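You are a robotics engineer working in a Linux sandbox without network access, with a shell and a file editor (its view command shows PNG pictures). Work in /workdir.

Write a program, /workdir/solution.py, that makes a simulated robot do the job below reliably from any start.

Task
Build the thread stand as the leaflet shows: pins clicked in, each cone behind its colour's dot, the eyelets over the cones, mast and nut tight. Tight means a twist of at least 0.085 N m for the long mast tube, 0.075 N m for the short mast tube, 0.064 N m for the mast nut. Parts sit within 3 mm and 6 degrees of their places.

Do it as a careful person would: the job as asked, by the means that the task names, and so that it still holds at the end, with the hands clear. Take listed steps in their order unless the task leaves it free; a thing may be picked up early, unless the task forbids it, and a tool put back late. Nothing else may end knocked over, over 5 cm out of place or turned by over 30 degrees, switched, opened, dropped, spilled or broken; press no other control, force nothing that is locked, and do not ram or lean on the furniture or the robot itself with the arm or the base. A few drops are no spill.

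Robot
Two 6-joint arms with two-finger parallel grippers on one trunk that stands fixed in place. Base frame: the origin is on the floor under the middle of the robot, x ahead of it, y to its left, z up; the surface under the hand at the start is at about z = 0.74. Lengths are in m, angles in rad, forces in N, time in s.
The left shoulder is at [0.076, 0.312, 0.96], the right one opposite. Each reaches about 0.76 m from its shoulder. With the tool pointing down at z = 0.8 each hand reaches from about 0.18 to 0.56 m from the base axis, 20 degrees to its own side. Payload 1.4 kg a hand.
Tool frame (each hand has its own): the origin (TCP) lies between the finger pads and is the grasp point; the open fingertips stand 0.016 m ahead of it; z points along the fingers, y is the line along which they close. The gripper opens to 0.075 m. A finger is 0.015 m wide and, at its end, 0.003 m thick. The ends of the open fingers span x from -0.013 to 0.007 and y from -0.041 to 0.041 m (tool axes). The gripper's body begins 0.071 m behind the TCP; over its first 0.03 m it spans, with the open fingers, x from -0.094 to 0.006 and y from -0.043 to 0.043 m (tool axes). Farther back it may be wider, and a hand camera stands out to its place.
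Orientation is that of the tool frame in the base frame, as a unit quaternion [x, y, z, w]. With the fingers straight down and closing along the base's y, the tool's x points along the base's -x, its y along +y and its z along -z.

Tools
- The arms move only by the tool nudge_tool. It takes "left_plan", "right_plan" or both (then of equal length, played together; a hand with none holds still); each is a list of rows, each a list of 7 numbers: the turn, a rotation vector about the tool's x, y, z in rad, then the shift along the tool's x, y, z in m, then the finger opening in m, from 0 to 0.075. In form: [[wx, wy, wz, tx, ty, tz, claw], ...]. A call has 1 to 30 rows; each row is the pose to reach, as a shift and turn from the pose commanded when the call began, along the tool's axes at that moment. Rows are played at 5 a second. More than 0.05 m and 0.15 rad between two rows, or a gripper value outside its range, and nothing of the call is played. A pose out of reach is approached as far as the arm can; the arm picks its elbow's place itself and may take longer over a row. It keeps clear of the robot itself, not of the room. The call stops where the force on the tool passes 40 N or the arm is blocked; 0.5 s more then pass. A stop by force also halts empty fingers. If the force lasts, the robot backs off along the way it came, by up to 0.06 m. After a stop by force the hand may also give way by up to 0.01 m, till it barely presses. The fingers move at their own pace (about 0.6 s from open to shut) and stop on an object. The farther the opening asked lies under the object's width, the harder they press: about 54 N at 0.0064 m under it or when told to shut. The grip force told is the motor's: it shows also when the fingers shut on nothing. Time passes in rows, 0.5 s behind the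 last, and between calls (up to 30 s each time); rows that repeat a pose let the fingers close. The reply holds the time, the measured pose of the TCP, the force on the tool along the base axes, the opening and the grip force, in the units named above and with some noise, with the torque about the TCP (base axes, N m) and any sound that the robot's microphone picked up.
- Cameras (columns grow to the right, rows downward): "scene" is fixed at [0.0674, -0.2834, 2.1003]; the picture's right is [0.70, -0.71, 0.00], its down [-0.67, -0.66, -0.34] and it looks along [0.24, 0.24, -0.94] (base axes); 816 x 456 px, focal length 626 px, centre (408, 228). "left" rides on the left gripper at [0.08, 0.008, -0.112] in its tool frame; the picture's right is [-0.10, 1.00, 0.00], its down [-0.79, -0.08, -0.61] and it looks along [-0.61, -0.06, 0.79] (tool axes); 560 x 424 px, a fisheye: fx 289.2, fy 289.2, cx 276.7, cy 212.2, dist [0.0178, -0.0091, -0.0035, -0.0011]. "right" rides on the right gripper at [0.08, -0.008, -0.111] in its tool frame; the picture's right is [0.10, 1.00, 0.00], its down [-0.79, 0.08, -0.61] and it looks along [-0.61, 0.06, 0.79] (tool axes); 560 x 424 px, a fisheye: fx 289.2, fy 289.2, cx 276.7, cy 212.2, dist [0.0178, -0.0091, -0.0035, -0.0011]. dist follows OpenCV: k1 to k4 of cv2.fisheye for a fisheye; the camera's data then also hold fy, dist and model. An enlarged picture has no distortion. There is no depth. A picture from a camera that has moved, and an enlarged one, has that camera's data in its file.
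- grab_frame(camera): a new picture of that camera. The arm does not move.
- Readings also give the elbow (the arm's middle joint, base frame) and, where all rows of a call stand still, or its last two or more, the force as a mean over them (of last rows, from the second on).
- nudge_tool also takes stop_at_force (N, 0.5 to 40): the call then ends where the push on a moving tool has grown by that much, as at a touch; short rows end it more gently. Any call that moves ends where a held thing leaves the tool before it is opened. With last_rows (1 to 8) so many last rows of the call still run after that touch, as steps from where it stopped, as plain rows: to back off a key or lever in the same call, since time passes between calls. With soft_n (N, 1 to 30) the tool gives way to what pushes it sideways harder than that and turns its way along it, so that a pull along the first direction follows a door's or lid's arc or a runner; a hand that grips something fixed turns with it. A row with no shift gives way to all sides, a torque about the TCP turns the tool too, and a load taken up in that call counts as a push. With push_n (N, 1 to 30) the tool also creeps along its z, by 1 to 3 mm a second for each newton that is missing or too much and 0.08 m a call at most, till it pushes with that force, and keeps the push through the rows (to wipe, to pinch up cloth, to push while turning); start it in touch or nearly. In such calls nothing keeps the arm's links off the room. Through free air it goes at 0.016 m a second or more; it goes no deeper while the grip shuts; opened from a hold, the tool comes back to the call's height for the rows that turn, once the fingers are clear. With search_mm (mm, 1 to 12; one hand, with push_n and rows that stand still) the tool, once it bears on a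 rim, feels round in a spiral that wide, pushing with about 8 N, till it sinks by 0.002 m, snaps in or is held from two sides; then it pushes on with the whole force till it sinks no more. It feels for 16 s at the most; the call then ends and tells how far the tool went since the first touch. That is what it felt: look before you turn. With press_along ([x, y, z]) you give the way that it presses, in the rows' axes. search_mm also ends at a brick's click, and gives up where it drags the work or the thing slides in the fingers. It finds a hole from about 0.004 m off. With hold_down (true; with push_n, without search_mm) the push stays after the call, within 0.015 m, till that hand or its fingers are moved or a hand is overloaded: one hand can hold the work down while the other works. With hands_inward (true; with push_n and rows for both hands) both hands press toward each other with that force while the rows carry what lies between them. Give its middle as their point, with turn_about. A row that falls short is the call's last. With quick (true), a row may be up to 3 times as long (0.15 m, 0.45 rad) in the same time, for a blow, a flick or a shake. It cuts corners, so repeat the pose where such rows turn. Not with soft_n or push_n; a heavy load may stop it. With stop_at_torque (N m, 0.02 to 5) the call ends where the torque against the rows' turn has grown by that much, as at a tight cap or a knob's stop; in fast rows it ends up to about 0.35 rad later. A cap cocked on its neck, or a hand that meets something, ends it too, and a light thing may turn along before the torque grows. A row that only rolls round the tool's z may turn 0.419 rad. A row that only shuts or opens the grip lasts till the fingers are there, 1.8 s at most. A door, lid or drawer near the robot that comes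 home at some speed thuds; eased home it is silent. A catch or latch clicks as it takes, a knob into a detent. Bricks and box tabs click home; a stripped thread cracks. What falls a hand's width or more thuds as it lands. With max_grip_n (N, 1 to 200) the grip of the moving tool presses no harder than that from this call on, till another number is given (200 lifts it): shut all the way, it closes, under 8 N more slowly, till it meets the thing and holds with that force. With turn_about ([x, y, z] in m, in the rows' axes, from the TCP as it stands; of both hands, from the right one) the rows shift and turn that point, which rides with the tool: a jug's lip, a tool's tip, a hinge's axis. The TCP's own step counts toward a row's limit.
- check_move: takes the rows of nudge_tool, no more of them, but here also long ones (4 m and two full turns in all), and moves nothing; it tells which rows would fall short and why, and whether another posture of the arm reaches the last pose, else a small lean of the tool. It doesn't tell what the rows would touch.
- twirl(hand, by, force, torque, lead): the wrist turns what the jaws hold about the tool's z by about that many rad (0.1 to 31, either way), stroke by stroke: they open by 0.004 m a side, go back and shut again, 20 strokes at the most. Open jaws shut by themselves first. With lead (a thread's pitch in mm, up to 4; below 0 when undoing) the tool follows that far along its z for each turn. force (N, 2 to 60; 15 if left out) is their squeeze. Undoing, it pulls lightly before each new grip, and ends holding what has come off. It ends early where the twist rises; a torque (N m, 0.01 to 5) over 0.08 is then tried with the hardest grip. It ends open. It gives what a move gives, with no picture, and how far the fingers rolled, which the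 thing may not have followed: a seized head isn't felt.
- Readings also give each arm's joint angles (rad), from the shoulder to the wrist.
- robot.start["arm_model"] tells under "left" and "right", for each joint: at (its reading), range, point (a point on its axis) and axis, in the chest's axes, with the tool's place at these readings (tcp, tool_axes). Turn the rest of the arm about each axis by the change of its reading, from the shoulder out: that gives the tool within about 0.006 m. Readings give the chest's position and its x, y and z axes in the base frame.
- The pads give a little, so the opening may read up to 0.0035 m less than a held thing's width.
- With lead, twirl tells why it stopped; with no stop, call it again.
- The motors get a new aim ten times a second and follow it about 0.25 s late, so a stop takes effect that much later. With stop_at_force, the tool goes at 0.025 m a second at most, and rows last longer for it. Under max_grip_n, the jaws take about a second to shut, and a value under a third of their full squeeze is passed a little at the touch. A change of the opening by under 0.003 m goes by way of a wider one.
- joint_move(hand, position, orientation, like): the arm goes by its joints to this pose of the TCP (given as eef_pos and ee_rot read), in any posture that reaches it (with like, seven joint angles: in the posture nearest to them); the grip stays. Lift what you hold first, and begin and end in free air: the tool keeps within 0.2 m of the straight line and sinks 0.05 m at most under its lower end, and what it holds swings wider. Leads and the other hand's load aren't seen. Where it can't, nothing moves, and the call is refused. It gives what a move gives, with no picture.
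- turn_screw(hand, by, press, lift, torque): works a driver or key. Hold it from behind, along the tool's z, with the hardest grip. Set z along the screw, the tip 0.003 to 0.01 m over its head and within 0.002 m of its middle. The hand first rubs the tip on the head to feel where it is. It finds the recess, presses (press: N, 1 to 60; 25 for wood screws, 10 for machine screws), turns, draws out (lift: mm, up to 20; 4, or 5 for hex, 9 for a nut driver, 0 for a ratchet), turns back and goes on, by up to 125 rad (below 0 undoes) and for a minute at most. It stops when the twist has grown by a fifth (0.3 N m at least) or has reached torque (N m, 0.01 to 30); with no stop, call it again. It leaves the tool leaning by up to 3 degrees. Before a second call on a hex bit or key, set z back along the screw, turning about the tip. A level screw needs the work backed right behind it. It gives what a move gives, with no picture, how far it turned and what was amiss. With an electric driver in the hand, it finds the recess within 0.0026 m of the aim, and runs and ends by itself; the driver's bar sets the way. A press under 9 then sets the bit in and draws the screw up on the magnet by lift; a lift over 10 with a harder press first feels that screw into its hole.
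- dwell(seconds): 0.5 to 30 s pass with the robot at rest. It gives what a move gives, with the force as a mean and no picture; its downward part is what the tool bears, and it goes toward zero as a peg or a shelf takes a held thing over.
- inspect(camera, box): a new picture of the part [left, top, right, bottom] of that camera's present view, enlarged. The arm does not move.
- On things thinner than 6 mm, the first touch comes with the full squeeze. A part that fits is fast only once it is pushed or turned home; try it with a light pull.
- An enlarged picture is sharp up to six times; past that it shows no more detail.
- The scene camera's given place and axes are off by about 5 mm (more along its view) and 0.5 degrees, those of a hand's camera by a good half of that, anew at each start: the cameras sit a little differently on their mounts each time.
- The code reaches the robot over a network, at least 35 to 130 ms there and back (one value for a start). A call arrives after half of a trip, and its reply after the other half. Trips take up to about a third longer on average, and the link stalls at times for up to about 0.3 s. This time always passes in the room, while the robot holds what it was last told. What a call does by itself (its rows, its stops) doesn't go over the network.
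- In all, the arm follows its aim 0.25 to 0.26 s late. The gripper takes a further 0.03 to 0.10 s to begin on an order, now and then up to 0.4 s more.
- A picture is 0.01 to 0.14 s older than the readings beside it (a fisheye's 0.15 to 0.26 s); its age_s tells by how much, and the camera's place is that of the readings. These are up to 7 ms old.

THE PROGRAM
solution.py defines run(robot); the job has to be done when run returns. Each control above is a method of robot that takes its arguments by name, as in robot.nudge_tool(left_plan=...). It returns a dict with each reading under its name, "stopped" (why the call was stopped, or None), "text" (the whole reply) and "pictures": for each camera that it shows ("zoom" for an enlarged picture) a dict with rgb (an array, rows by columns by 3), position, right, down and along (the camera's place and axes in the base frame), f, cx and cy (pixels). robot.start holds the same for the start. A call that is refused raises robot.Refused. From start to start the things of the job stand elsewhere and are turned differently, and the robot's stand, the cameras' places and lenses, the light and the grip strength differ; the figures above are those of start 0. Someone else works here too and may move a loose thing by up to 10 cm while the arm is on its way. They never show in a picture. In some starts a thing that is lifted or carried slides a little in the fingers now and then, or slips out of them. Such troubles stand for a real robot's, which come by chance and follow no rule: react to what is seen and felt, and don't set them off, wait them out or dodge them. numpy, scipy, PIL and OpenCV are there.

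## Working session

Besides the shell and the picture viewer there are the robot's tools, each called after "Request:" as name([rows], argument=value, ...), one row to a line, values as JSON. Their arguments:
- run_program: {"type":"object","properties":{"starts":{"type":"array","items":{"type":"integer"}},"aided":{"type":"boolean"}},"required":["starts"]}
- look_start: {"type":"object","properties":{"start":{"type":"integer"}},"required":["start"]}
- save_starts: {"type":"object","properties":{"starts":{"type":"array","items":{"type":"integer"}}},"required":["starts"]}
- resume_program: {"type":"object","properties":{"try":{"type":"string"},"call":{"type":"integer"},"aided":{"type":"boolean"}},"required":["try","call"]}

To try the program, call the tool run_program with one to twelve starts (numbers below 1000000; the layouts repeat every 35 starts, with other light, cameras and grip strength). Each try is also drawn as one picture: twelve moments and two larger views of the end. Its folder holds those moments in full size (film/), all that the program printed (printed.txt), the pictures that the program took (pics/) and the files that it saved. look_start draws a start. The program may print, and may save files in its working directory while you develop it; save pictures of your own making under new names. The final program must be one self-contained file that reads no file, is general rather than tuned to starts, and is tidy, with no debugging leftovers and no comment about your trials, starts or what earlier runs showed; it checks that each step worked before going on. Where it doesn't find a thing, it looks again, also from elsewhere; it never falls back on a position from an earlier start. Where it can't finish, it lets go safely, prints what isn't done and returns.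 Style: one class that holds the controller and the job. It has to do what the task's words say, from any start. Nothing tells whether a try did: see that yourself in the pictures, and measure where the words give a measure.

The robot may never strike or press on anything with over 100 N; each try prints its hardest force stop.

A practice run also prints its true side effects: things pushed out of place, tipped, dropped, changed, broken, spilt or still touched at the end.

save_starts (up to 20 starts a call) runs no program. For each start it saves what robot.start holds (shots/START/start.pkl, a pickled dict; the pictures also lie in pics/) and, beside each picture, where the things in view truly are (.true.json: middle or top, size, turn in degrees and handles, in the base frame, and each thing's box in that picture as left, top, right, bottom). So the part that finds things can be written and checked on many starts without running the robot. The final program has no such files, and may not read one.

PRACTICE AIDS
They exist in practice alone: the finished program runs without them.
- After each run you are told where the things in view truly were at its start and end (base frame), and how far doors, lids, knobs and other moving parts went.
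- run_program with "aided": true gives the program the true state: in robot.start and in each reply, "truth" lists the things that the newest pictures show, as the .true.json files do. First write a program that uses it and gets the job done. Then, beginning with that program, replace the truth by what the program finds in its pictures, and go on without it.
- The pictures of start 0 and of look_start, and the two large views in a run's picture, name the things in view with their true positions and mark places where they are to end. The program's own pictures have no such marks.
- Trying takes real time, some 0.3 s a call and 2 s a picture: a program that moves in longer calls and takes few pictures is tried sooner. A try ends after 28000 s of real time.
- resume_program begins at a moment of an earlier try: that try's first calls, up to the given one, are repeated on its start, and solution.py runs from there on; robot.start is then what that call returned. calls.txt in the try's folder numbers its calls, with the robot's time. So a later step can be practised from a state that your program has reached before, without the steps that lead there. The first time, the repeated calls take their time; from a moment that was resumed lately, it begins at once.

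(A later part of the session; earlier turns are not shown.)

```bash
cd /workdir; cat src/d_finding.py src/e_kit.py
```

```text
# ---------------------------------------------------------------- finding parts in pictures

HUES = {'yellow': (0.22, -1.15), 'green': (-0.55, -0.48), 'red': (1.15, 0.0), 'blue': (-0.47, 0.36)}


def layer(view, name):
    """A map of a view: its lightness, its glints, the run of its edges, its dark things or those of a colour."""
    if name not in view.maps:
        light = np.log(cv2.GaussianBlur(np.float32(view.rgb), (0, 0), 0.7) + 12)
        hue = light[..., ::2] - light[..., 1:2]
        if name == 'light':
            value = light.mean(axis=2)
        elif name == 'glint':
            specks = cv2.morphologyEx(light.mean(axis=2), cv2.MORPH_TOPHAT, cv2.getStructuringElement(cv2.MORPH_ELLIPSE, (9, 9)))
            value = cv2.GaussianBlur(cv2.dilate(np.tanh(specks / 0.2), np.ones((3, 3), np.uint8)), (0, 0), 1.0)
        elif name == 'grain':
            down, right = np.gradient(light, axis=(0, 1))
            moments = np.stack([right ** 2 - down ** 2, 2 * right * down, right ** 2 + down ** 2], axis=2).mean(axis=3)
            moments = cv2.GaussianBlur(moments, (0, 0), 1.2)
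            value = moments[..., :2] / (moments[..., 2:] + 0.012 ** 2)
        elif name == 'dark':
            value = -2 * light.max(axis=2) - 3 * np.maximum(np.linalg.norm(hue, axis=2) - 0.25, 0)
        else:
            share = hue @ [1, 1j] / complex(*HUES[name])
            value = np.clip(2.5 * (share.real - 1.5 * np.abs(share.imag)) - 0.5, 0, 1)
        view.maps[name] = np.float32(value)
    return view.maps[name]


def without(view, pieces, before=None):
    """A view with some convex pieces, given by their corners, left out of what it shows; or only those before a point."""
    free, eye = np.ones_like(view.free), view.pose[:3, 3]
    for corners in pieces:
        corners = corners[(corners - eye) @ view.pose[:3, 2] > 0.01]
        if len(corners) > 2 and (before is None or np.linalg.norm((corners.mean(axis=0) - eye)[:2]) < np.linalg.norm((before - eye)[:2])):
            cv2.fillConvexPoly(free, cv2.convexHull(np.int32(np.rint(project(view, corners)))), 0)
    return Record(**{**vars(view), 'free': view.free * cv2.erode(free, np.ones((3, 3), np.uint8))})


def shown(view, points):
    """Whether a view shows these points near enough to tell anything about them."""
    sight = points - view.pose[:3, 3]
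    free = sample(view.free, project(view, points).reshape(-1, 1, 2)).reshape(points.shape[:-1])
    return (free > 0.99) & (np.linalg.norm(sight, axis=-1) < 0.5) & (sight @ view.pose[:3, 2] > 0.04)


def nearest_views(views, point, most):
    return sorted((view for view in views if shown(view, point[None])[0]), key=lambda view: np.linalg.norm(view.pose[:3, 3] - point))[:most]


def pooled(views, points, measure):
    """The mean of a measure over the views that show each point. What only one view speaks for counts little."""
    values, weights = np.zeros((2, len(views) + 1, len(points)))
    for k, view in enumerate(views):
        rows = np.flatnonzero(shown(view, points))
        if len(rows):
            values[k, rows], weights[k, rows] = measure(view, rows)
            weights[k] *= np.minimum(0.3 / np.linalg.norm(points - view.pose[:3, 3], axis=1), 1.5)
    weights[(values * weights).argmax(axis=0), np.arange(len(points))] *= 0.3
    return (values * weights).sum(axis=0) / (weights.sum(axis=0) + 0.3)


def circle(count, radius=1.0):
    angles = np.arange(count) * 2 * np.pi / count
    return radius * np.c_[np.cos(angles), np.sin(angles), 0 * angles]


def peaks(points, votes, spacing, least, most):
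    """The numbers of the points with most votes, each some way off the ones before."""
    found, votes = [], votes.copy()
    while len(found) < most and votes.max(initial=0) > least:
        found.append(int(np.argmax(votes)))
        votes[np.linalg.norm((points - points[found[-1]])[:, :2], axis=1) < spacing] = 0
    return found


def blob_votes(views, name, points, inner, outer):
    """How much each point looks like the middle of a dark or coloured blob whose size lies between two radii."""
    def measure(view, rows):
        middle = project(view, points[rows])[:, None]
        scale = view.f / np.linalg.norm(points[rows] - view.pose[:3, 3], axis=1)[:, None, None]
        within = sample(layer(view, name), middle + scale * circle(6, inner)[:, :2]).mean(axis=1)
        round_it = np.sort(sample(layer(view, name), middle + scale * circle(12, outer)[:, :2]), axis=1)[:, 7]
        return np.clip(within - round_it, 0, 1), 1
    return pooled(views, points, measure)


def rod_scores(shape, frames, views):
    """How well the two sides of a rod's shaft and the glint of its tip show, for each of many poses."""
    lines = carry(frames, np.linspace(0.017, shape.shaft[0] - 0.004, 7)[:, None] * UP)
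    tips = carry(frames, (shape.height - 0.002) * UP)

    def sides(view, rows):
        pixels = project(view, lines[rows])
        run = pixels[:, -1] - pixels[:, 0]
        normal = unit(run[:, ::-1] * [1, -1])
        half = (shape.shaft[1] * view.f / np.linalg.norm(lines[rows] - view.pose[:3, 3], axis=2))[..., None] * normal[:, None]
        double = np.c_[normal[:, 0] ** 2 - normal[:, 1] ** 2, 2 * normal[:, 0] * normal[:, 1]][:, None]
        one, two = ((sample(layer(view, 'grain'), pixels + sign * half) * double).sum(axis=2) for sign in (1, -1))
        free = sample(view.free, pixels)
        value = ((0.25 * (one + two) + 0.5 * np.minimum(one, two)) * free).sum(axis=1) / (free.sum(axis=1) + 1e-6)
        return np.maximum(value, 0), free.mean(axis=1) * np.minimum(np.linalg.norm(run, axis=1) / 30, 1)

    def tip(view, rows):
        return sample(layer(view, 'glint'), project(view, tips[rows, None]))[:, 0], 1

    return np.sqrt(pooled(views, lines[:, 3], sides) * pooled(views, tips, tip))


def silhouette_scores(shape, name, frames, views):
    """How well a round shape's silhouette parts something dark or coloured from the ground, for each of many poses."""
    corners = carry(frames, shape.hull)

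    def measure(view, rows):
        pixels = project(view, corners[rows])
        hull = np.take_along_axis(pixels, (pixels @ circle(16)[:, :2].T).argmax(axis=1)[..., None], axis=1)
        sides = np.roll(hull, -1, axis=1) - hull
        rim = np.concatenate([hull + share * sides for share in (0.25, 0.75)], axis=1)
        outward = np.tile(unit(sides[..., ::-1] * [1, -1]), (1, 2, 1))
        step = np.clip(0.0018 * view.f / np.linalg.norm(corners[rows, 0] - view.pose[:3, 3], axis=1), 1.6, 4)[:, None, None]
        beyond, within, deep = (sample(layer(view, name), places) for places in (
            rim + step * outward, rim - step * outward, 0.5 * (rim + pixels.mean(axis=1, keepdims=True))))
        lengths = np.tile(np.linalg.norm(sides, axis=2), (1, 2))
        weights = lengths * sample(view.free, rim + step * outward)
        value = 0.6 * np.tanh(1.5 * (within - beyond)) + 0.4 * np.tanh(1.5 * (deep - beyond))
        return (value * weights).sum(axis=1) / (weights.sum(axis=1) + 1e-6), weights.sum(axis=1) / lengths.sum(axis=1)
    return pooled(views, carry(frames, shape.middle), measure)


def bore_scores(shape, frames, views):
    """How well the dark bore shows in the end that faces the camera, for each of many poses."""
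    def measure(view, rows):
        facing = (unit(view.pose[:3, 3] - frames[rows, :3, 3]) * frames[rows, :3, 2]).sum(axis=1)
        low, high = (np.vstack([circle(4, 0.4 * radius), circle(8, radius + 0.0014)]) + height * UP
                     for radius, height in zip(shape.bores, (0, shape.height)))
        points = np.where(facing[:, None, None] > 0, carry(frames[rows], high), carry(frames[rows], low))
        light = sample(layer(view, 'light'), project(view, points))
        return np.tanh((np.sort(light[:, 4:], axis=1)[:, :5].mean(axis=1) - light[:, :4].mean(axis=1)) / 0.25), facing ** 2
    return pooled(views, carry(frames, shape.middle), measure)


def resting(shape, places, axes):
    """Poses of a round shape that touches the ground, its middle over some places and its axis along some ways."""
    places, axes = np.broadcast_arrays(places, unit(axes))
    across = unit(np.cross([0.01, 1, 0.013], axes))
    turns = np.stack([across, np.cross(axes, across), axes], axis=-1)
    frames = pose(places - turns @ shape.middle, turns)
    points = carry(frames, shape.cloud)
    return shifted(frames, (ground_at(points) - points[..., 2]).max(axis=-1)[..., None] * UP)


def improve(shape, score, place, axis, spread, lean):
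    """Improves a resting pose by trying ever smaller changes of its place and of its axis."""
    random = np.random.default_rng(0)
    best = np.r_[place, axis]
    for size in (1, 0.6, 0.35, 0.2):
        tries = best + size * random.normal(size=(150, 6)) * [spread, spread, 0, lean, lean, lean]
        best = tries[np.argsort(score(resting(shape, tries[:, :3], tries[:, 3:])))[-6:]].mean(axis=0)
    frame = resting(shape, best[:3], best[3:])
    return Record(frame=frame, score=score(frame[None])[0])


def blob_pose(shape, name, views, place):
    """The pose of a dark or coloured round part near a place: upright, unless another pose fits clearly better."""
    def score(frames):
        return 0.75 * silhouette_scores(shape, name, frames, views) + 0.25 * bore_scores(shape, frames, views)

    standing = improve(shape, score, place, UP, 0.006, 0)
    places = carry(standing.frame, shape.middle) + np.random.default_rng(0).normal(size=(40, 3)) * 0.004
    axes = np.vstack([circle(count, np.sin(tilt)) + np.cos(tilt) * UP
                      for tilt, count in ((0.3, 8), (0.55, 8), (np.pi / 2 + shape.taper, 20), (np.pi, 1))])
    scores = score(resting(shape, places, axes[:, None]).reshape(-1, 4, 4)).reshape(len(axes), -1)
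    other = max((improve(shape, score, places[scores[k].argmax()], axes[k], 0.002, 0.1) for k in np.argsort(-scores.max(axis=1))[:3]),
                key=lambda one: one.score)
    if other.frame[2, 2] > np.cos(10 * DEG) and np.ptp(ground_at(carry(standing.frame, shape.hull))) == 0:
        return standing
    return other if other.score > standing.score + 0.03 else standing


def find_blobs(kind, name, views, cells, known, most):
    """The likeliest poses of cones of a colour, or of dark holders or nuts."""
    shape = SHAPES[kind]
    radius, points = shape.corners[:, 0].max(), cells + 0.4 * shape.height * UP
    votes = blob_votes([without(view, known) for view in views], name, points, 0.35 * radius, max(1.5 * radius, 0.6 * shape.height))
    return [blob_pose(shape, name, [without(view, known, points[k]) for view in nearest_views(views, points[k], 8)], points[k])
            for k in peaks(points, votes, 1.8 * radius, 0.3, most)]


def find_rods(kind, views, cells, known, most):
    """The likeliest poses of standing pins or tubes."""
    shape, found = SHAPES[kind], []
    for k in peaks(cells, rod_scores(shape, pose(cells), [without(view, known) for view in views]), 0.012, 0.2, most):
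        near = [without(view, known, cells[k]) for view in nearest_views(views, cells[k] + shape.middle, 8)]
        rod = improve(shape, lambda frames: rod_scores(shape, frames, near), cells[k], UP, 0.003, 0)
        fit = fit_shape(shape, rod.frame, [(view, []) for view in near], slides(0.0015, 0.0015, 0.001))
        found.append(Record(frame=fit.frame, score=np.sqrt(rod.score * fit.share)))
    return found


def find_arm(views, cells, known):
    """The likeliest poses of the guide arm, from the colours of its eyelets and the outline of its bar."""
    views, points, found = [without(view, known) for view in views], cells[cells[:, 2] < 0] + 0.015 * UP, []
    spots_of = [points[peaks(points, blob_votes(views, colour, points, 0.004, 0.012), 0.02, 0.05, 4)] for colour in COLOURS]
    for a, b in itertools.combinations(range(4), 2):
        for one, two in itertools.product(spots_of[a], spots_of[b]):
            scale = complex(*(two - one)[:2]) / complex(*(EYELETS[b] - EYELETS[a])[:2])
            turn = about(2, np.angle(scale))
            frame = pose((one + two - turn @ (EYELETS[a] + EYELETS[b])) / 2, turn)
            if abs(abs(scale) - 1) < 0.1 and all(max(np.divide(apart(frame, old.frame), (0.008, 0.1))) > 1 for old in found):
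                fit = fit_shape(SHAPES['arm'], frame, [(view, []) for view in nearest_views(views, frame[:3, 3], 5)],
                                slides(0.003, 0.003, 0.005) + tilts(0, 0, 0.04))
                found.append(Record(frame=fit.frame, score=fit.share))
    return found


def find_leaflet(views):
    """The pose of the leaflet's lower edge, from the line of shadow under it; None where that does not show."""
    xs, ys = np.arange(0.1, 0.3, 0.002), np.arange(-0.42, 0.42, 0.004)
    points = np.stack(np.meshgrid(xs, ys, [TABLE]), axis=-1).reshape(-1, 3)

    def measure(view, rows):
        light = sample(layer(view, 'light'), project(view, points[rows, None] + np.outer([0, -0.009, 0.006], [1, 0, 0])))
        return np.clip((light[:, 1:].min(axis=1) - light[:, 0]) / 0.06, 0, 1), 1

    shadow = np.float32(pooled(views, points, measure)).reshape(len(ys), len(xs))
    x, y, turn = np.mgrid[0.13:0.23:0.003, -0.16:0.16:0.008, -0.3:0.3:0.015].reshape(3, -1)
    frames = pose(np.c_[x, y, np.full(len(x), TABLE)], about(2, turn))
    edges = (carry(frames, np.outer(np.linspace(-0.21, 0.21, 50), [0, 1, 0]))[..., :2] - [xs[0], ys[0]]) / [0.002, 0.004]
    scores = np.concatenate([sample(shadow, some).mean(axis=1) for some in np.array_split(edges, 4)])
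    return frames[scores.argmax()] if scores.max() > 0.25 else None


# ---------------------------------------------------------------- the kit

KIT = [('cone', colour) for colour in COLOURS] + [(kind, None) for kind in 4 * ['holder', 'pin'] + ['nut', 'arm', 'long tube', 'short tube']]
HOVER, STAND_OFF, LIFT = 0.02, 0.05, 0.035
PROOF_TWIST = 0.15
LEANS = np.array([-60, -45, -25, 0, 15, 30, 38, 45, 52, 60, 67, 75, 90, 120]) * DEG


def handling(holds, width, opening, squeeze, sure, stands=False, early=(0,), rests=(), headings=range(0, 360, 10), thread=None):
    """How a kind of part is handled; lengths in mm, forces in N.
    holds: the heights where it may be pinched, each with how far ahead of the pads' middle; width: what the fingers then span.
    sure: the score from which a sighting of it is believed. stands: whether it may be stood on the table.
    early: how far above its seat it may be let go. rests: where blocks stand under it on the board."""
    options = np.array([(height / 1000, ahead / 1000, lean, 0.6 * rank + abs(lean - 0.75))
                        for rank, (height, ahead) in enumerate(holds) for lean in LEANS])
    grasps = pose(options[:, None, :1] * UP, leaning(np.array(headings) * DEG, options[:, 2:3])) @ pose(-options[:, None, 1:2] * UP)
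    return Record(grasps=grasps, costs=options[:, 3:], hold=options[0, :2], width=width / 1000, opening=opening / 1000, squeeze=squeeze,
                  sure=sure, stands=stands, early=np.array(early) / 1000, rests=np.array(rests) / 1000, thread=thread)


def thread(run, turns, squeeze, twist, proof):
    """run: how far (mm) a part is drawn in by its thread, in about so many turns. It is turned with the squeeze (N) until
    the twist (N m) is felt, and then pulled up with the proof squeeze, at which the fingers slip before the thread suffers."""
    return Record(run=run / 1000, turns=turns, squeeze=squeeze, twist=twist, proof=proof)


HANDLING = {
    'cone': handling([(78, 0)], 39, 58, 30, 0.55, stands=True),
    'holder': handling([(21, 4), (25, 9)], 33, 54, 30, 0.6, stands=True, early=(0, 15, 30)),
    'nut': handling([(14, 8), (10, 12)], 24, 40, 25, 0.55, stands=True, thread=thread(6, 6.5, 16, 0.09, 28)),
    'arm': handling([(11, 8)], 18, 36, 40, 0.6, rests=[(0, -70), (0, 70)], headings=(80, 90, 100, 260, 270, 280)),
    'pin': handling([(80, 0), (84, 12)], 8, 30, 200, 0.5, rests=[(0, 0)]),
    'long tube': handling([(100, 0), (90, 10)], 17, 40, 200, 0.5, rests=[(0, 0)], thread=thread(4, 3.2, 32, 0.12, 40)),
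    'short tube': handling([(68, 0), (64, 10)], 14, 36, 200, 0.5, rests=[(0, 0)], thread=thread(4, 3.2, 32, 0.12, 48)),
}


def errand(kind, place, depth, guide, colour=None):
    """A step of the leaflet: a part goes to a place, depth (mm) below the mouth where it meets its guide (None: a hole)."""
    return Record(kind=kind, colour=colour, seat=pose(place), depth=depth / 1000, guide=guide, name=' '.join(filter(None, (colour, kind))))


ERRANDS = ([errand('long tube', STUD, 14, 'stud'), errand('short tube', STUD + 0.115 * UP, 12, 'long tube')]
           + [errand('pin', hole - 0.011 * UP, 11, None) for hole in HOLES[::-1]]
           + [errand('holder', hole + 0.003 * UP, 83, 'pin') for hole in HOLES[::-1]]
           + [errand('cone', hole, 86, 'holder', colour) for hole, colour in zip(HOLES[::-1], COLOURS[::-1])]
           + [errand('arm', STUD + 0.195 * UP, 24, 'short tube'), errand('nut', STUD + 0.209 * UP, 10, 'short tube')])


def sways(part, size):
    """The ways in which a part may be turned from its pose, as far as they show."""
    return tilts(size, size, 2 * size * (part.kind == 'arm'))


def upright(frame, place):
    """A part's frame set upright at a place, turned as little as that needs."""
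    axis = np.cross(frame[:3, 2], UP)
    return pose(place, spin(unit(axis) * np.arctan2(np.linalg.norm(axis), frame[2, 2])) @ frame[:3, :3])


def levelled(frame):
    """A round part's frame turned about its own axis until its y is level."""
    across = unit(np.cross(UP, frame[:3, 2])) if abs(frame[2, 2]) < 0.99 else unit(np.cross(frame[:3, 2], [1, 0, 0]))
    return pose(frame[:3, 3], np.stack([np.cross(across, frame[:3, 2]), across, frame[:3, 2]], axis=1))
```

```bash
cd /workdir; sed -n 1,260p src/m_class.py
```

```text
# ---------------------------------------------------------------- the arm's errors and bulk

FIT_SPREAD = np.r_[np.array([8, 1, 1, 3, 2, 2]) * DEG, [0.06] * 3, [0.0004] * 3, [0.35 * DEG] * 3, [0.02] * 3]
STIFFNESS = np.array([200, 200, 200, 12, 12, 12])
LINK_RADIUS, FAR = 0.045, 0.03
TABLE_HEIGHT = 0.74


def true_frames(arm, q, fit):
    """Where the tool and the camera truly are at these read joint angles, by a fit of the arm's errors."""
    tool = arm.root @ forward(arm.links, q + joint_errors(arm, q, fit))
    tool[..., :3, 3] += fit[6:9]
    return tool, tool @ pose(fit[9:12], spin(fit[12:15])) @ arm.eye


def joint_errors(arm, q, fit):
    """Fixed offsets, and sag that grows with each pitch joint's lever to the hand's weight."""
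    tool, chain = forward(arm.links, q, joints=True)
    lever = (chain[..., 3:, :] + 0.06 * tool[..., None, :3, 2] - chain[..., :3, :])[..., :2]
    errors = np.zeros(np.shape(q)) + fit[:6]
    errors[..., 1:4] += fit[15:18] * (lever[..., 0] * np.cos(q[..., :1]) + lever[..., 1] * np.sin(q[..., :1]))
    return errors


def fit_errors(arm):
    """The arm's errors that best explain all its sightings of the plate's marks."""
    q = np.array([s.q for s in arm.sightings])
    owner = np.concatenate([[k] * len(s.points) for k, s in enumerate(arm.sightings)])
    points, seen = (np.vstack([getattr(s, name) for s in arm.sightings]) for name in ('points', 'rays'))

    def misses(scaled):
        cameras = true_frames(arm, q, scaled * FIT_SPREAD)[1][owner]
        due = unit(np.einsum('nij,ni->nj', cameras[:, :3, :3], points - cameras[:, :3, 3]))
        return np.r_[((due - seen) / 0.002).ravel(), scaled]

    return least_squares(misses, arm.fit / FIT_SPREAD, loss='soft_l1', f_scale=3, max_nfev=25).x * FIT_SPREAD


def pushing(arm, q, point, force):
    """The angles that the soft joints have to aim at, for a point on the tool to push straight down with a force."""
    heights = carry(forward(arm.links, q + 1e-4 * np.eye(7, 6)), point)[:, 2]
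    return q - force * (heights[:6] - heights[6]) / 1e-4 / STIFFNESS


def link_balls(arm, q):
    """Points along the arm from the elbow to the wrist."""
    chain = carry(arm.root, forward(arm.links, q, joints=True)[1]) + arm.fit[6:9]
    mix = np.array([[0.5, 0.5, 0, 0], [0, 1, 0, 0], [0, 0.75, 0.25, 0], [0, 0.5, 0.5, 0], [0, 0.25, 0.75, 0], [0, 0, 1, 0], [0, 0, 0, 1]])
    return mix @ chain


# ---------------------------------------------------------------- the controller and the job

class ThreadStandBuilder:

    def __init__(self, robot):
        self.robot = robot
        self.reply = start = robot.start
        chest = pose(start['chest position'], np.array(start['chest axes']).T)
        self.arms = {}
        for side in SIDES:
            model, lens = start['arm_model'][side], view_of(start['pictures'][side])
            tool = chest @ pose(model['tcp'], Rotation.from_matrix(np.array(model['tool_axes']).T).as_matrix())
            mount = inverse(tool) @ lens.told
            self.arms[side] = Record(links=links_of(start, side), root=pose([-0.4, 0, TABLE - TABLE_HEIGHT]), fit=np.zeros(18),
                                     sightings=[], lens=lens, mount=mount, eye=mount, eye_shifts=[], masks={},
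                                     aim=tool, opening=OPEN, held=None)
        self.plate = np.eye(4)
        self.stud = Record(kind='stud', colour=None, frame=pose(STUD), seat=pose(STUD))
        self.parts = [self.stud] + [Record(kind=kind, colour=colour, frame=None, seat=None, doubted=False) for kind, colour in KIT]
        self.fixtures = [BENCH.cloud]
        self.leaflet = ANY_LEAFLET / 1000
        self.searching = True
        self.clicks = 0

    # ------------------------------------------------------------ readings

    def call(self, name, **arguments):
        reply = getattr(self.robot, name)(**arguments)
        if 'left_eef_pos' in reply:
            self.reply = reply
        self.clicks += any(sound in str(reply.get('heard')) for sound in ('snap', 'click'))
        return reply

    def read(self, side):
        return pose(self.reply[side + '_eef_pos'], Rotation.from_quat(self.reply[side + '_ee_rot']).as_matrix())

    def gap(self, side):
        return self.reply[side + '_finger_gap']

    def to_true(self, side, read):
        arm = self.arms[side]
        return true_frames(arm, backward(arm.links, read)[0], arm.fit)[0]

    def joints_for(self, side, tool):
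        """The joint angles to be read where the tool truly has these poses, and the room to their limits."""
        arm = self.arms[side]
        q, room = backward(arm.links, inverse(arm.root) @ shifted(tool, -arm.fit[6:9]))
        q = q - joint_errors(arm, q, arm.fit)
        return q, np.minimum(room, np.minimum(q - arm.links.limits[:, 0], arm.links.limits[:, 1] - q).min(axis=-1))

    def tool(self, side):
        return self.to_true(side, self.read(side))

    def aim(self, side):
        return self.to_true(side, self.arms[side].aim)

    def frame_of(self, part):
        for side, arm in self.arms.items():
            if arm.held is part:
                return self.tool(side) @ part.grip
        return part.frame if part.seat is None else self.plate @ part.seat

    def known(self, skip=()):
        """The shape and pose of each part whose place is known."""
        return [(SHAPES[part.kind], self.frame_of(part)) for part in self.parts
                if part.frame is not None and not any(part is one for one in skip)]

    # ------------------------------------------------------------ moving

    def play(self, side, poses, opening=None, **options):
        """Takes the tool through true poses with the fingers at one opening. True if nothing stopped it."""
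        arm = self.arms[side]
        arm.opening = arm.opening if opening is None else opening
        rows, last = [], arm.aim
        for goal in forward(arm.links, self.joints_for(side, np.reshape(poses, (-1, 4, 4)))[0]):
            distance, angle = apart(last, goal)
            count = max(1, int(np.ceil(max(distance / 0.049, angle / 0.147))))
            rows.extend(between(last, goal, np.arange(1, count + 1) / count))
            last = goal
        while rows:
            steps = inverse(arm.aim) @ np.array(rows[:30])
            turns = spin_of(steps[:, :3, :3])
            count = int(np.argmax(np.r_[np.linalg.norm(turns, axis=1), 9] > 2.8))
            plan = np.c_[turns, steps[:, :3, 3], np.full(len(steps), arm.opening)][:count]
            reply = self.call('nudge_tool', **{side + '_plan': plan.tolist()}, **options)
            arm.aim, rows = rows[count - 1], rows[count:]
            distance, angle = apart(arm.aim, self.read(side))
            if reply['stopped'] or ('out of reach' in reply['text'] and (distance > 0.005 or angle > 2 * DEG)):
                arm.aim = self.read(side)
                return False
        return True

    def settle(self, side, tool, within=0.0007):
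        """Goes to a pose, makes up for what the soft joints leave over, and tells what is still missing."""
        extra = np.zeros(3)
        for _ in range(3):
            self.play(side, [shifted(tool, extra)] * 2)
            miss = tool[:3, 3] - self.tool(side)[:3, 3]
            if not within < np.linalg.norm(miss) < 0.008:
                break
            extra = np.clip(extra + 0.8 * miss, -0.004, 0.004)
        return np.linalg.norm(miss)

    # ------------------------------------------------------------ keeping clear

    def surroundings(self, side, skip=(), alone=False):
        """What a hand has to keep clear of, as balls and big solids; alone leaves the other arm out."""
        arm, other = self.arms[side], self.arms[OTHER[side]]
        clouds = self.fixtures + [carry(frame, shape.cloud) for shape, frame in self.known([arm.held, *skip])]
        balls = [np.pad(np.vstack(clouds), ((0, 0), (0, 1)))]
        if not alone:
            links = link_balls(other, backward(other.links, other.aim)[0])
            balls += [np.c_[carry(self.aim(OTHER[side]), HAND_BALLS[:, :3]), HAND_BALLS[:, 3] + 0.03],
                      np.c_[links, np.full(len(links), LINK_RADIUS + 0.02)]]
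        solids = [*GROUND, WALL, faces_of(1000 * self.leaflet), *self.trunk(side)]
        solids += [UNSEEN] * self.searching
        return Record(centres=np.vstack(balls)[:, :3].T.copy(), radii=np.vstack(balls)[:, 3], few=np.vstack([balls[0][::19], *balls[1:]]),
                      solids=np.array(solids))

    def trunk(self, side):
        arm = self.arms[side]
        return solids_at(TRUNK[None], shifted(arm.root, arm.fit[6:9]))

    def clearance(self, side, tools, gap, around, load=None):
        """How near the arm comes to anything at each of these poses, up to FAR; load is a held part."""
        solids, corners = gripper(gap).solids, gripper(gap).corners
        if load:
            solids = np.vstack([solids, solids_at(SHAPES[load.kind].solids, load.grip)])
            corners = np.vstack([corners, carry(load.grip, SHAPES[load.kind].cloud[::3])])
        low, high = corners.min(axis=0)[:, None] - FAR, corners.max(axis=0)[:, None] + FAR
        links = link_balls(self.arms[side], self.joints_for(side, tools)[0])
        rooms = np.minimum(outside(around.solids, carry(tools, corners)).min(axis=1) + 0.003,
                           (cdist(links.reshape(-1, 3), around.few[:, :3]) - around.few[:, 3]).reshape(len(tools), -1).min(axis=1) - LINK_RADIUS)
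        for k in np.flatnonzero(rooms > -0.002):
            local = tools[k, :3, :3].T @ (around.centres - tools[k, :3, 3:])
            near = np.maximum(low - local, local - high).max(axis=0) < around.radii
            rooms[k] = min(rooms[k], (outside(solids, local[:, near].T) - around.radii[near]).min(initial=FAR))
        return np.minimum(rooms, FAR)

    def way_to(self, side, goal, gap):
        """Poses that lead through free air to a goal, round whatever is in the way; None if there are none."""
        arm = self.arms[side]
        around, load = self.surroundings(side), arm.held
        ends = np.array([self.aim(side), goal])
        first, last = backward(arm.links, arm.aim)[0], self.joints_for(side, goal)[0]
        tight = self.clearance(side, ends, gap, around, load) - 0.002

        def poses(q):
            return true_frames(arm, q, arm.fit)[0]

        def leg(a, b, step):
            distance, angle = apart(*poses(np.array([a, b])))
            count = int(max(distance / 0.045, angle / 0.135, np.abs(b - a).max() / 0.16) / step) + 1
            return poses(np.linspace(a, b, count + 1)[1:])

        def free(a, b):
            tools = leg(a, b, 0.35)
            away = np.linalg.norm(tools[:, None, :3, 3] - ends[:, :3, 3], axis=2)
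            needed = np.minimum((np.minimum(tight, 0.012) + 0.15 * away).min(axis=1), 0.022)
            return all((self.clearance(side, tools[k::5], gap, around, load) >= needed[k::5]).all() for k in range(min(5, len(tools))))

        def vias(end, count):
            shifts = [up * UP - back * end[:3, 2] for up in (0, 0.03, 0.06, 0.1, 0.15, 0.22) for back in (0, 0.05, 0.1)]
            tools = [shifted(end, np.array(shifts[1:]))]
            if count:
                random = np.random.default_rng(1)
                places = end[:3, 3] + random.normal([-0.05, 0, 0.1], [0.07, 0.1, 0.06], (count, 3))
                tools.append(pose(places, spin(random.normal(0, 0.4, (count, 3))) @ end[:3, :3]))
            q, room = self.joints_for(side, np.vstack(tools))
            return list(q[room > 0.02])

        for count in (0, 30, 150):
            outs, ins, known = [first] + vias(ends[0], count), [last] + vias(ends[1], count), {}
            ways = sorted(itertools.product(range(len(outs)), range(len(ins))), key=lambda way: sum(
                np.abs(b - a).max() + 0.1 * np.any(a != b) for a, b in itertools.pairwise([first, outs[way[0]], ins[way[1]], last])))
            for i, j in ways:
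                legs = ((('out', i), first, outs[i]), ((i, j), outs[i], ins[j]), (('in', j), ins[j], last))
                legs = [(key, a, b) for key, a, b in legs if np.any(a != b)]
                if all(known[key] if key in known else known.setdefault(key, free(a, b)) for key, a, b in legs[::2] + legs[1:2]):
                    return [tool for _, a, b in legs for tool in (*leg(a, b, 1), poses(b))] or [goal]
                if len(known) > 400:
                    break
        return None

    def travel(self, side, goal, opening=None):
        """Takes the hand through free air to a pose. True if it got there."""
        way = self.way_to(side, goal, max(self.gap(side), opening or 0))
        return way is not None and self.play(side, way, opening)

    def park(self, side):
        """Takes a hand out of the way, high up on its own side."""
        rest = pose([0.27, 0.37 * SIGN[side], 1.04], leaning(0.2 * SIGN[side], 0.2))
        if apart(self.arms[side].aim, rest)[0] > 0.02 and not self.travel(side, self.to_true(side, rest)):
            raise RuntimeError('the %s hand could not get out of the way' % side)

    # ------------------------------------------------------------ looking

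    def place_view(self, view):
        arm = self.arms[view.side]
        view.tool, view.pose = true_frames(arm, view.q, arm.fit)
        return view

    def take(self, side, box=None):
        """A picture from a hand's camera, whole or enlarged, with the pose that it was truly taken from."""
        arm = self.arms[side]
        if box is None:
            view = view_of(self.call('grab_frame', camera=side)['pictures'][side])
```

```bash
cd /workdir; sed -n 260,500p src/m_class.py; cat src/n_plan.py
```

```text
            view = view_of(self.call('grab_frame', camera=side)['pictures'][side])
        else:
            view = view_of(self.call('inspect', camera=side, box=[int(round(v)) for v in box])['pictures']['zoom'])
        view.side, view.gap = side, self.gap(side)
        view.q = backward(arm.links, view.told @ inverse(arm.mount))[0]
        self.place_view(view)
        if box is None:
            view.free = self.free_mask(side) * unhidden(view, view.pose, self.trunk(side))
        return view

    def zoom(self, side, points, margin=20):
        """An enlarged picture that shows these points."""
        arm = self.arms[side]
        pixels = to_pixels(arm.lens, carry(inverse(self.tool(side) @ arm.eye), np.reshape(points, (-1, 3))))
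        size = np.array(arm.lens.rgb.shape[1::-1])
        low = np.clip(pixels.min(axis=0) - margin, 0, size - 30)
        return self.take(side, [*low, *np.clip(pixels.max(axis=0) + margin, low + 30, size)])

    def free_mask(self, side):
        """Which pixels of a hand's camera see past its own gripper."""
        arm, gap = self.arms[side], round(self.gap(side) / 0.003) * 0.003
        if gap not in arm.masks:
            arm.masks[gap] = unhidden(arm.lens, arm.eye, gripper(gap).solids[:8])
        return arm.masks[gap]

    def screens(self, side, skip=(), own=True):
        """The solids that may hide something from a hand's camera."""
        other = OTHER[side]
        return np.vstack([solids_at(gripper(self.gap(side)).solids[:7 * own], self.tool(side)), self.trunk(side),
                          solids_at(gripper(self.gap(other)).solids, self.tool(other))]
                         + [solids_at(shape.solids, frame) for shape, frame in self.known(skip)])

    def outlooks(self, side, middles, dips, reaches, step=15):
        """Reachable tool poses from which the camera has a point in the clear part of its picture."""
        heading, dip, reach = (grid.ravel() for grid in np.meshgrid(np.arange(-150, 151, step) * DEG, np.array(dips) * DEG, reaches))
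        eyes = np.reshape(middles, (-1, 1, 3)) - reach[:, None] * leaning(heading, np.pi / 2 - dip)[:, :, 2]
        turns = leaning(heading, np.pi / 2 - dip - 18 * DEG)
        tools = pose(eyes - turns @ self.arms[side].eye[:3, 3], turns).reshape(-1, 4, 4)
        return tools[self.joints_for(side, tools)[1] > 0.08]

    def in_sight(self, side, tools, points):
        """For each tool pose and each point, whether the camera would show it past the gripper."""
        arm = self.arms[side]
        local = carry(inverse(tools @ arm.eye), points)
        shown = (sample(self.free_mask(side), to_pixels(arm.lens, local)) > 0.99) & (local[..., 2] > 0.05)
        for row, eye in zip(shown, (tools @ arm.eye)[:, :3, 3]):
            row[row] = ~blocked(self.trunk(side), eye, points[row], 0.005)[:, 0]
        return shown

    def go_to_best(self, side, tools, costs, suits=lambda tool: True):
        """Takes a hand to the cheapest of some poses that is clear and suits. Gives that pose's number, or None."""
        around, failures = self.surroundings(side), 0
        for k in np.argsort(costs):
            if costs[k] == np.inf or failures == 3:
                break
            if self.clearance(side, tools[k:k + 1], self.gap(side), around)[0] > 0.02 and suits(tools[k]):
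                if self.travel(side, tools[k]):
                    return k
                failures += 1
        return None

    def journey(self, side, tools):
        """How far the joints have to turn for each of these poses."""
        arm = self.arms[side]
        return np.abs(self.joints_for(side, tools)[0] - backward(arm.links, arm.aim)[0]).max(axis=-1)

    def look_at(self, sides, points, skip=(), eyes=(), dips=(35, 50, 65, 80)):
        """Takes one of some hands to where its camera shows all of some points, and from another direction than
        from the given eyes. Gives that hand, or None."""
        middle, options = np.mean(points, axis=0), []
        for side in sides:
            tools = self.outlooks(side, middle, dips, np.array([0.19, 0.23, 0.28, 0.34]) + 0.7 * np.ptp(points, axis=0).max() ** 1.5)
            sights = middle - (tools @ self.arms[side].eye)[:, :3, 3]
            alike = np.max((unit(sights) @ unit(middle - np.reshape(eyes, (-1, 3))).T) ** 2, axis=1, initial=0)
            costs = 2 * alike + 3 * np.linalg.norm(sights, axis=1) + 0.1 * self.journey(side, tools)
            options.append((side, tools, np.where(self.in_sight(side, tools, points).all(axis=1), costs, np.inf)))
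        for side, tools, costs in sorted(options, key=lambda option: option[2].min(initial=np.inf)):
            if len(sides) > 1:
                self.park(OTHER[side])
            screens, eye = self.screens(side, skip, own=False), self.arms[side].eye[:3, 3]
            if self.go_to_best(side, tools, costs, lambda tool: not blocked(screens, carry(tool, eye), points, 0.004).any()) is not None:
                return side
        return None

    # ------------------------------------------------------------ getting to know the arms and the table

    def find_fingertips(self, view):
        """Learns from a picture of the open fingers how the camera really sits on the hand."""
        arm = self.arms[view.side]
        fit = fit_shape(FINGERTIPS, np.eye(4), [(Record(**{**vars(view), 'pose': arm.mount}), [])], slides(0.003, 0.003, 0.003))
        if fit.share > 0.7:
            arm.eye_shifts.append(fit.frame[:3, 3])
            arm.eye = shifted(arm.mount, -np.median(arm.eye_shifts, axis=0))

    def learn_from(self, view):
        """Fits the arm's errors anew if the view shows the plate's marks."""
        arm = self.arms[view.side]
        if len(arm.eye_shifts) < 3:
            self.find_fingertips(view)
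        marks, pixels = match_marks(self.place_view(view))
        if len(marks) >= 5:
            arm.sightings.append(Record(q=view.q, points=MARKS[marks], rays=local_rays(view, pixels)))
            arm.fit = fit_errors(arm)
        return view

    def find_plate(self, side):
        """Looks about until the plate shows, and makes its frame the one that this arm works in."""
        arm = self.arms[side]
        for middle in ((0.03, 0), (0.03, 0.15), (0.03, -0.15), (-0.1, 0), (0.15, 0), (0.03, 0.3), (0.03, -0.3)):
            tools = self.outlooks(side, [*middle, 0], (55, 65), (0.33, 0.38))
            if self.go_to_best(side, tools, np.abs(tools[:, 0, 1]) + 3 * tools[:, 0, 3]) is not None:
                view = self.take(side)
                plate = plate_in(view, 0.0)
                if plate is not None:
                    for one in (arm, self.arms[OTHER[side]]):
                        one.root = one.root if one.sightings else inverse(plate) @ one.root
                    return self.learn_from(view)
        raise RuntimeError('the base plate is not to be seen')

    def calibrate(self, side):
        """Looks at the plate's marks in postures as unlike as can be, to learn where the hand truly is."""
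        arm = self.arms[side]
        views = [self.find_plate(side)]
        for _ in range(9):
            if len(arm.sightings) >= 6:
                break
            tools = self.outlooks(side, list(itertools.product([-0.018], (-0.06, 0, 0.06), (0, 0.06))), (22, 33, 45, 60, 75), (0.27, 0.33))
            novelty = cdist(self.joints_for(side, tools)[0], [view.q for view in views]).min(axis=1)
            costs = np.where(self.in_sight(side, tools, MARKS).all(axis=1), 0.15 * self.journey(side, tools) - novelty, np.inf)
            if self.go_to_best(side, tools, costs) is not None:
                views.append(self.learn_from(self.take(side)))
        if len(arm.sightings) < 4:
            raise RuntimeError("the %s camera does not make out the plate's marks" % side)
        return views

    def survey(self, cells, views=(), times=3, most=16, learn=False):
        """Takes pictures until each of some places has been seen from several directions."""
        views, middles = list(views), cells[np.unique(np.rint(cells[:, :2] / 0.11), axis=0, return_index=True)[1]]

        def sights(eyes, shown):
            ways = cells - eyes[:, None]
            return unit(ways) * (shown & (np.linalg.norm(ways, axis=2) < 0.45) & (unit(ways)[..., 2] < -0.55))[..., None]

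        def worth(ways, earlier):
            return np.linalg.norm(ways, axis=-1) * np.clip((1 - np.einsum('...nd,vnd->...nv', ways, earlier).max(axis=-1)) / 0.08, 0, 1)

        options = {}
        for side in SIDES:
            tools = self.outlooks(side, middles, (50, 62, 75), (0.28, 0.34), 30)
            tools = tools[tools[:, 2, 3] > 0.16]
            options[side] = tools, sights((tools @ self.arms[side].eye)[:, :3, 3], self.in_sight(side, tools, cells))
        for _ in range(most):
            earlier, need = np.zeros((1, len(cells), 3)), np.full(len(cells), float(times))
            for view in views:
                ways = sights(view.pose[None, :3, 3], sample(view.free, project(view, cells)[None]) > 0.99)
                earlier, need = np.vstack([earlier, ways]), np.maximum(need - worth(ways[0], earlier), 0)
            gains = {side: worth(ways, earlier) @ need / (1 + 0.1 * self.journey(side, tools)) for side, (tools, ways) in options.items()}
            side = max(SIDES, key=lambda side: gains[side].max(initial=0) * (1.3 if views and views[-1].side == side else 1))
            tools, ways = options[side]
            if gains[side].max(initial=0) < 0.04 * len(cells):
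                break
            self.park(OTHER[side])
            k = self.go_to_best(side, tools, np.where(gains[side] > 0.02 * len(cells), -gains[side], np.inf))
            if k is None:
                options[side] = tools[:0], ways[:0]
            else:
                views.append(self.learn_from(self.take(side)) if learn else self.take(side))
        return [self.place_view(view) for view in views]

    def take_stock(self):
        """Gets to know both arms, looks over the table and finds every part."""
        views = []
        for side in SIDES:
            self.park(OTHER[side])
            views += self.calibrate(side)
        views = self.survey(table_cells(0.04), views, times=4, learn=True)
        edge = find_leaflet(views)
        if edge is not None:
            self.leaflet = carry(edge, LEAFLET / 1000)
        self.search(views, table_cells(0.005))
        for part in self.parts:
            for place in HANDLING[part.kind].rests if part is not self.stud else ():
                self.fixtures.append(carry(part.frame, [*place, 0]) * [1, 1, 0] + BOARD * UP + SHAPES['rest'].cloud)

    def candidates(self, kind, colour, count, views, cells):
        """Where some pictures seem to show a kind of part, apart from the parts whose places are known."""
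        known = [carry(frame, piece) for shape, frame in self.known() for piece in shape.pieces]
        if kind == 'arm':
            found = find_arm(views, cells, known)
        elif hasattr(SHAPES[kind], 'shaft'):
            found = find_rods(kind, views, cells, known, count + 4)
        else:
            found = find_blobs(kind, colour or 'dark', views, cells, known, 1 if colour else count + 3)
        leaflet = faces_of(1000 * self.leaflet)[None]
        return sorted((one for one in found if outside(leaflet, one.frame[:3, 3]) > 0), key=lambda one: -one.score)

    def search(self, views, cells):
        """Finds every part whose place is not known, taking more pictures for as long as there is doubt."""
        for kind in HANDLING:
            shape = SHAPES[kind]
            for attempt in range(6):
                doubts = []
                for colour in dict.fromkeys(part.colour for part in self.missing(kind)):
                    lost = [part for part in self.missing(kind) if part.colour == colour]
                    for one in self.candidates(kind, colour, len(lost), views, cells):
                        middle = carry(one.frame, shape.middle)
                        taken = [carry(frame, other.middle) for other, frame in self.known()] + doubts
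                        if lost and np.linalg.norm(taken - middle, axis=1).min() > 1.5 * shape.corners[:, 0].max() + 0.004:
                            print('   cand', attempt, kind, colour, np.round(middle * 1000), round(np.degrees(np.arccos(min(1, one.frame[2, 2])))), round(one.score, 2))  #DBG
                            if one.score > HANDLING[kind].sure - 0.025 * attempt:
                                lost.pop().frame = one.frame
                            elif one.score > 0.25 and len(doubts) < len(self.missing(kind)) + attempt % 2:
                                doubts.append(middle)
                if not self.missing(kind):
                    break
                for middle in doubts:
                    for _ in range(2):
                        side = self.look_at(SIDES, middle + circle(4, 0.025), eyes=[view.pose[:3, 3] for view in nearest_views(views, middle, 9)])
                        views += [self.take(side)] if side else []
                if attempt >= 2 or not doubts:
                    cells = table_cells(0.005)
                    views = self.survey(table_cells(0.04), views, times=3 + attempt)
            else:
                raise RuntimeError('a %s is not to be found' % kind)
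            for view in views:
                view.maps.clear()
        self.searching = False

    def find_again(self, part, place):
        """Looks for a part that is not where it was thought to be, first round that place."""
        part.frame = part.seat = None
        for side in SIDES:
            self.park(side)
        self.searching = True
        self.search(self.survey(table_cells(0.03, place, 0.13)), table_cells(0.005, place, 0.16))

    def missing(self, kind):
        return [part for part in self.parts if part.kind == kind and part.frame is None]

    # ------------------------------------------------------------ choosing grips

    def efforts(self, side, part, tools, rise, twist=None):
        """How tight it gets, at the joints' limits and near other things, to come to tool poses along the fingers or
        from above, and to twist there about a point. Infinite where it cannot be done, or where the same row holds a better pose."""
        paths = [tools, tools @ pose(-STAND_OFF * UP), shifted(tools, rise * UP), tools @ pose(-STAND_OFF / 2 * UP), shifted(tools, rise / 2 * UP)]
        paths = np.stack(paths + [swung(tools, twist, -angle) for angle in (0.4, 0.8) if twist is not None], axis=-3)
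        room, askew = self.joints_for(side, paths)[1].min(axis=-1), np.abs(tools[..., 2, 1])
        across = np.logaddexp(0, 10 * (0.05 - SIGN[side] * carry(tools, -0.2 * UP)[..., 1]))
        least = np.where((room > 0.03) & (askew < 0.35), 0.05 / np.clip(room, 0.03, 0.5) + askew + 0.3 * across, np.inf)
        around, efforts = self.surroundings(side, [part], alone=True), np.full(room.shape, np.inf)
        rows, gap = np.arange(len(least)), HANDLING[part.kind].opening
        for best in np.argsort(least, axis=1).T:
            worth = least[rows, best] + 0.6 < (np.inf if part.kind == 'arm' else efforts.min(axis=1))
            row, column, clear = rows[worth], best[worth], np.full(worth.sum(), 0.02)
            for step in range(paths.shape[2]):
                if (clear > 0.003).any():
                    live = clear > 0.003
                    clear[live] = np.minimum(clear[live], self.clearance(side, paths[row[live], column[live], step], gap, around))
            efforts[row, column] = np.where(clear > 0.003, least[row, column] + 0.008 / clear.clip(0.003), np.inf)
        return efforts

    def seat_efforts(self, side, part, errand, grasps):
        """The efforts of bringing a part to its seat with each of some grasps, and how far above the seat to let go."""
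        handling, seat = HANDLING[part.kind], self.plate @ errand.seat
        efforts = np.array([40 * early + self.efforts(side, part, shifted(seat, early * UP) @ grasps, errand.depth + HOVER - early,
                                                      seat[:3, 3] if handling.thread else None) for early in handling.early])
        return efforts.min(axis=0), handling.early[efforts.argmin(axis=0)]

    def pick_efforts(self, part, frame):
        """For each hand and each grasp: the tool's pose and the effort of taking a part up from a pose, or of putting it there."""
        tools = (frame if part.kind == 'arm' else levelled(frame)) @ HANDLING[part.kind].grasps
        return tools, np.array([self.efforts(side, part, tools, LIFT) for side in SIDES])

    def best_pick(self, part, picks, then):
        """The hand and the grasp that best serve both to take a part up and for what follows."""
        (tools, efforts), handling = picks, HANDLING[part.kind]
        total = efforts + (then if part.kind == 'arm' else then.min(axis=-1, keepdims=True)) + handling.costs
        hand, *k = np.unravel_index(total.argmin(), total.shape)
        return Record(part=part, side=SIDES[hand], tool=tools[tuple(k)], grasp=handling.grasps[tuple(k)], effort=total.min(), stage=None)

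    def resting_places(self, part):
        """Poses in which a part can be put down on free, level ground."""
        shape, cells = SHAPES[part.kind], table_cells(0.015)
        things = np.vstack([carry(frame, other.cloud) for other, frame in self.known([part])] + self.fixtures)
        room = np.minimum(cdist(cells[:, :2], things[:, :2]).min(axis=1), np.minimum(cells[:, 0] + 0.19, 0.1 - cells[:, 0]))
        votes = (np.minimum(room, 0.07) - 0.08 * np.abs(cells[:, 1])) * (room > 0.025)
        axes = [UP] * HANDLING[part.kind].stands + list(circle(8, np.cos(shape.taper)) - np.sin(shape.taper) * UP if part.kind != 'arm' else ())
        for axis, k in itertools.product(axes, peaks(cells, votes, 0.07, 0, 7)):
            frame = resting(shape, cells[k], axis)
            if cdist(carry(frame, shape.cloud)[:, :2], things[:, :2]).min() > 0.012:
                yield frame

    def plan(self, parts, errand):
        """Which of some like parts to take and how; where no grasp serves for both ends, also where to put it down between."""
        handling = HANDLING[parts[0].kind]
        seating = np.array([self.seat_efforts(side, parts[0], errand, handling.grasps)[0] for side in SIDES])
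        picks = [self.pick_efforts(part, part.frame) for part in parts]
        best = min((self.best_pick(part, pick, seating) for part, pick in zip(parts, picks)), key=lambda plan: plan.effort)
        if best.effort == np.inf:
            for count, stage in enumerate(self.resting_places(parts[0])):
                staging = self.pick_efforts(parts[0], stage)
                plan = self.best_pick(parts[0], picks[0], staging[1])
                plan.effort += self.best_pick(parts[0], staging, seating).effort
                if plan.effort < best.effort:
                    best, plan.stage = plan, stage
                if best.effort < 4 + 0.3 * count:
                    break
        if best.effort == np.inf:
            raise RuntimeError('no grip reaches the %s and its seat' % parts[0].kind)
        return best

    def plan_strokes(self, part):
        """The hand, and its poses about a threaded part's axis, for the longest strokes that there is room for."""
        handling, headings, best = HANDLING[part.kind], np.arange(180, -181, -7.5) * DEG, Record(merit=0)
        height, ahead = handling.hold
        for side, lean in itertools.product(SIDES, np.array([45, 35, 25, 52]) * DEG):
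            around = self.surroundings(side, [part], alone=True)
            grasps = pose((height + 0.0005) * UP, leaning(headings, lean)) @ pose(-ahead * UP)
            tools = pose(self.frame_of(part)[:3, 3]) @ np.array([grasps, grasps @ pose(-0.035 * UP)])
            room = self.joints_for(side, tools)[1]
            room = np.minimum(room.clip(max=0.15), 14 * self.clearance(side, tools.reshape(-1, 4, 4), handling.opening, around).reshape(2, -1))
            for first, last in itertools.combinations(np.flatnonzero(room.min(axis=0) > 0.04), 2):
                least = room[0, first:last + 1].min()
                merit = headings[first] - headings[last] + 5 * least - 0.6 * abs(lean - 45 * DEG) - 0.1 * SIGN[side] * (headings[first] + headings[last])
                if least > 0.04 and 5 < last - first < 18 and merit > best.merit:
                    best = Record(merit=merit, side=side, grasps=grasps[first:last + 1])
        if not best.merit:
            raise RuntimeError('there is no room to turn the %s' % part.kind)
        return best
```

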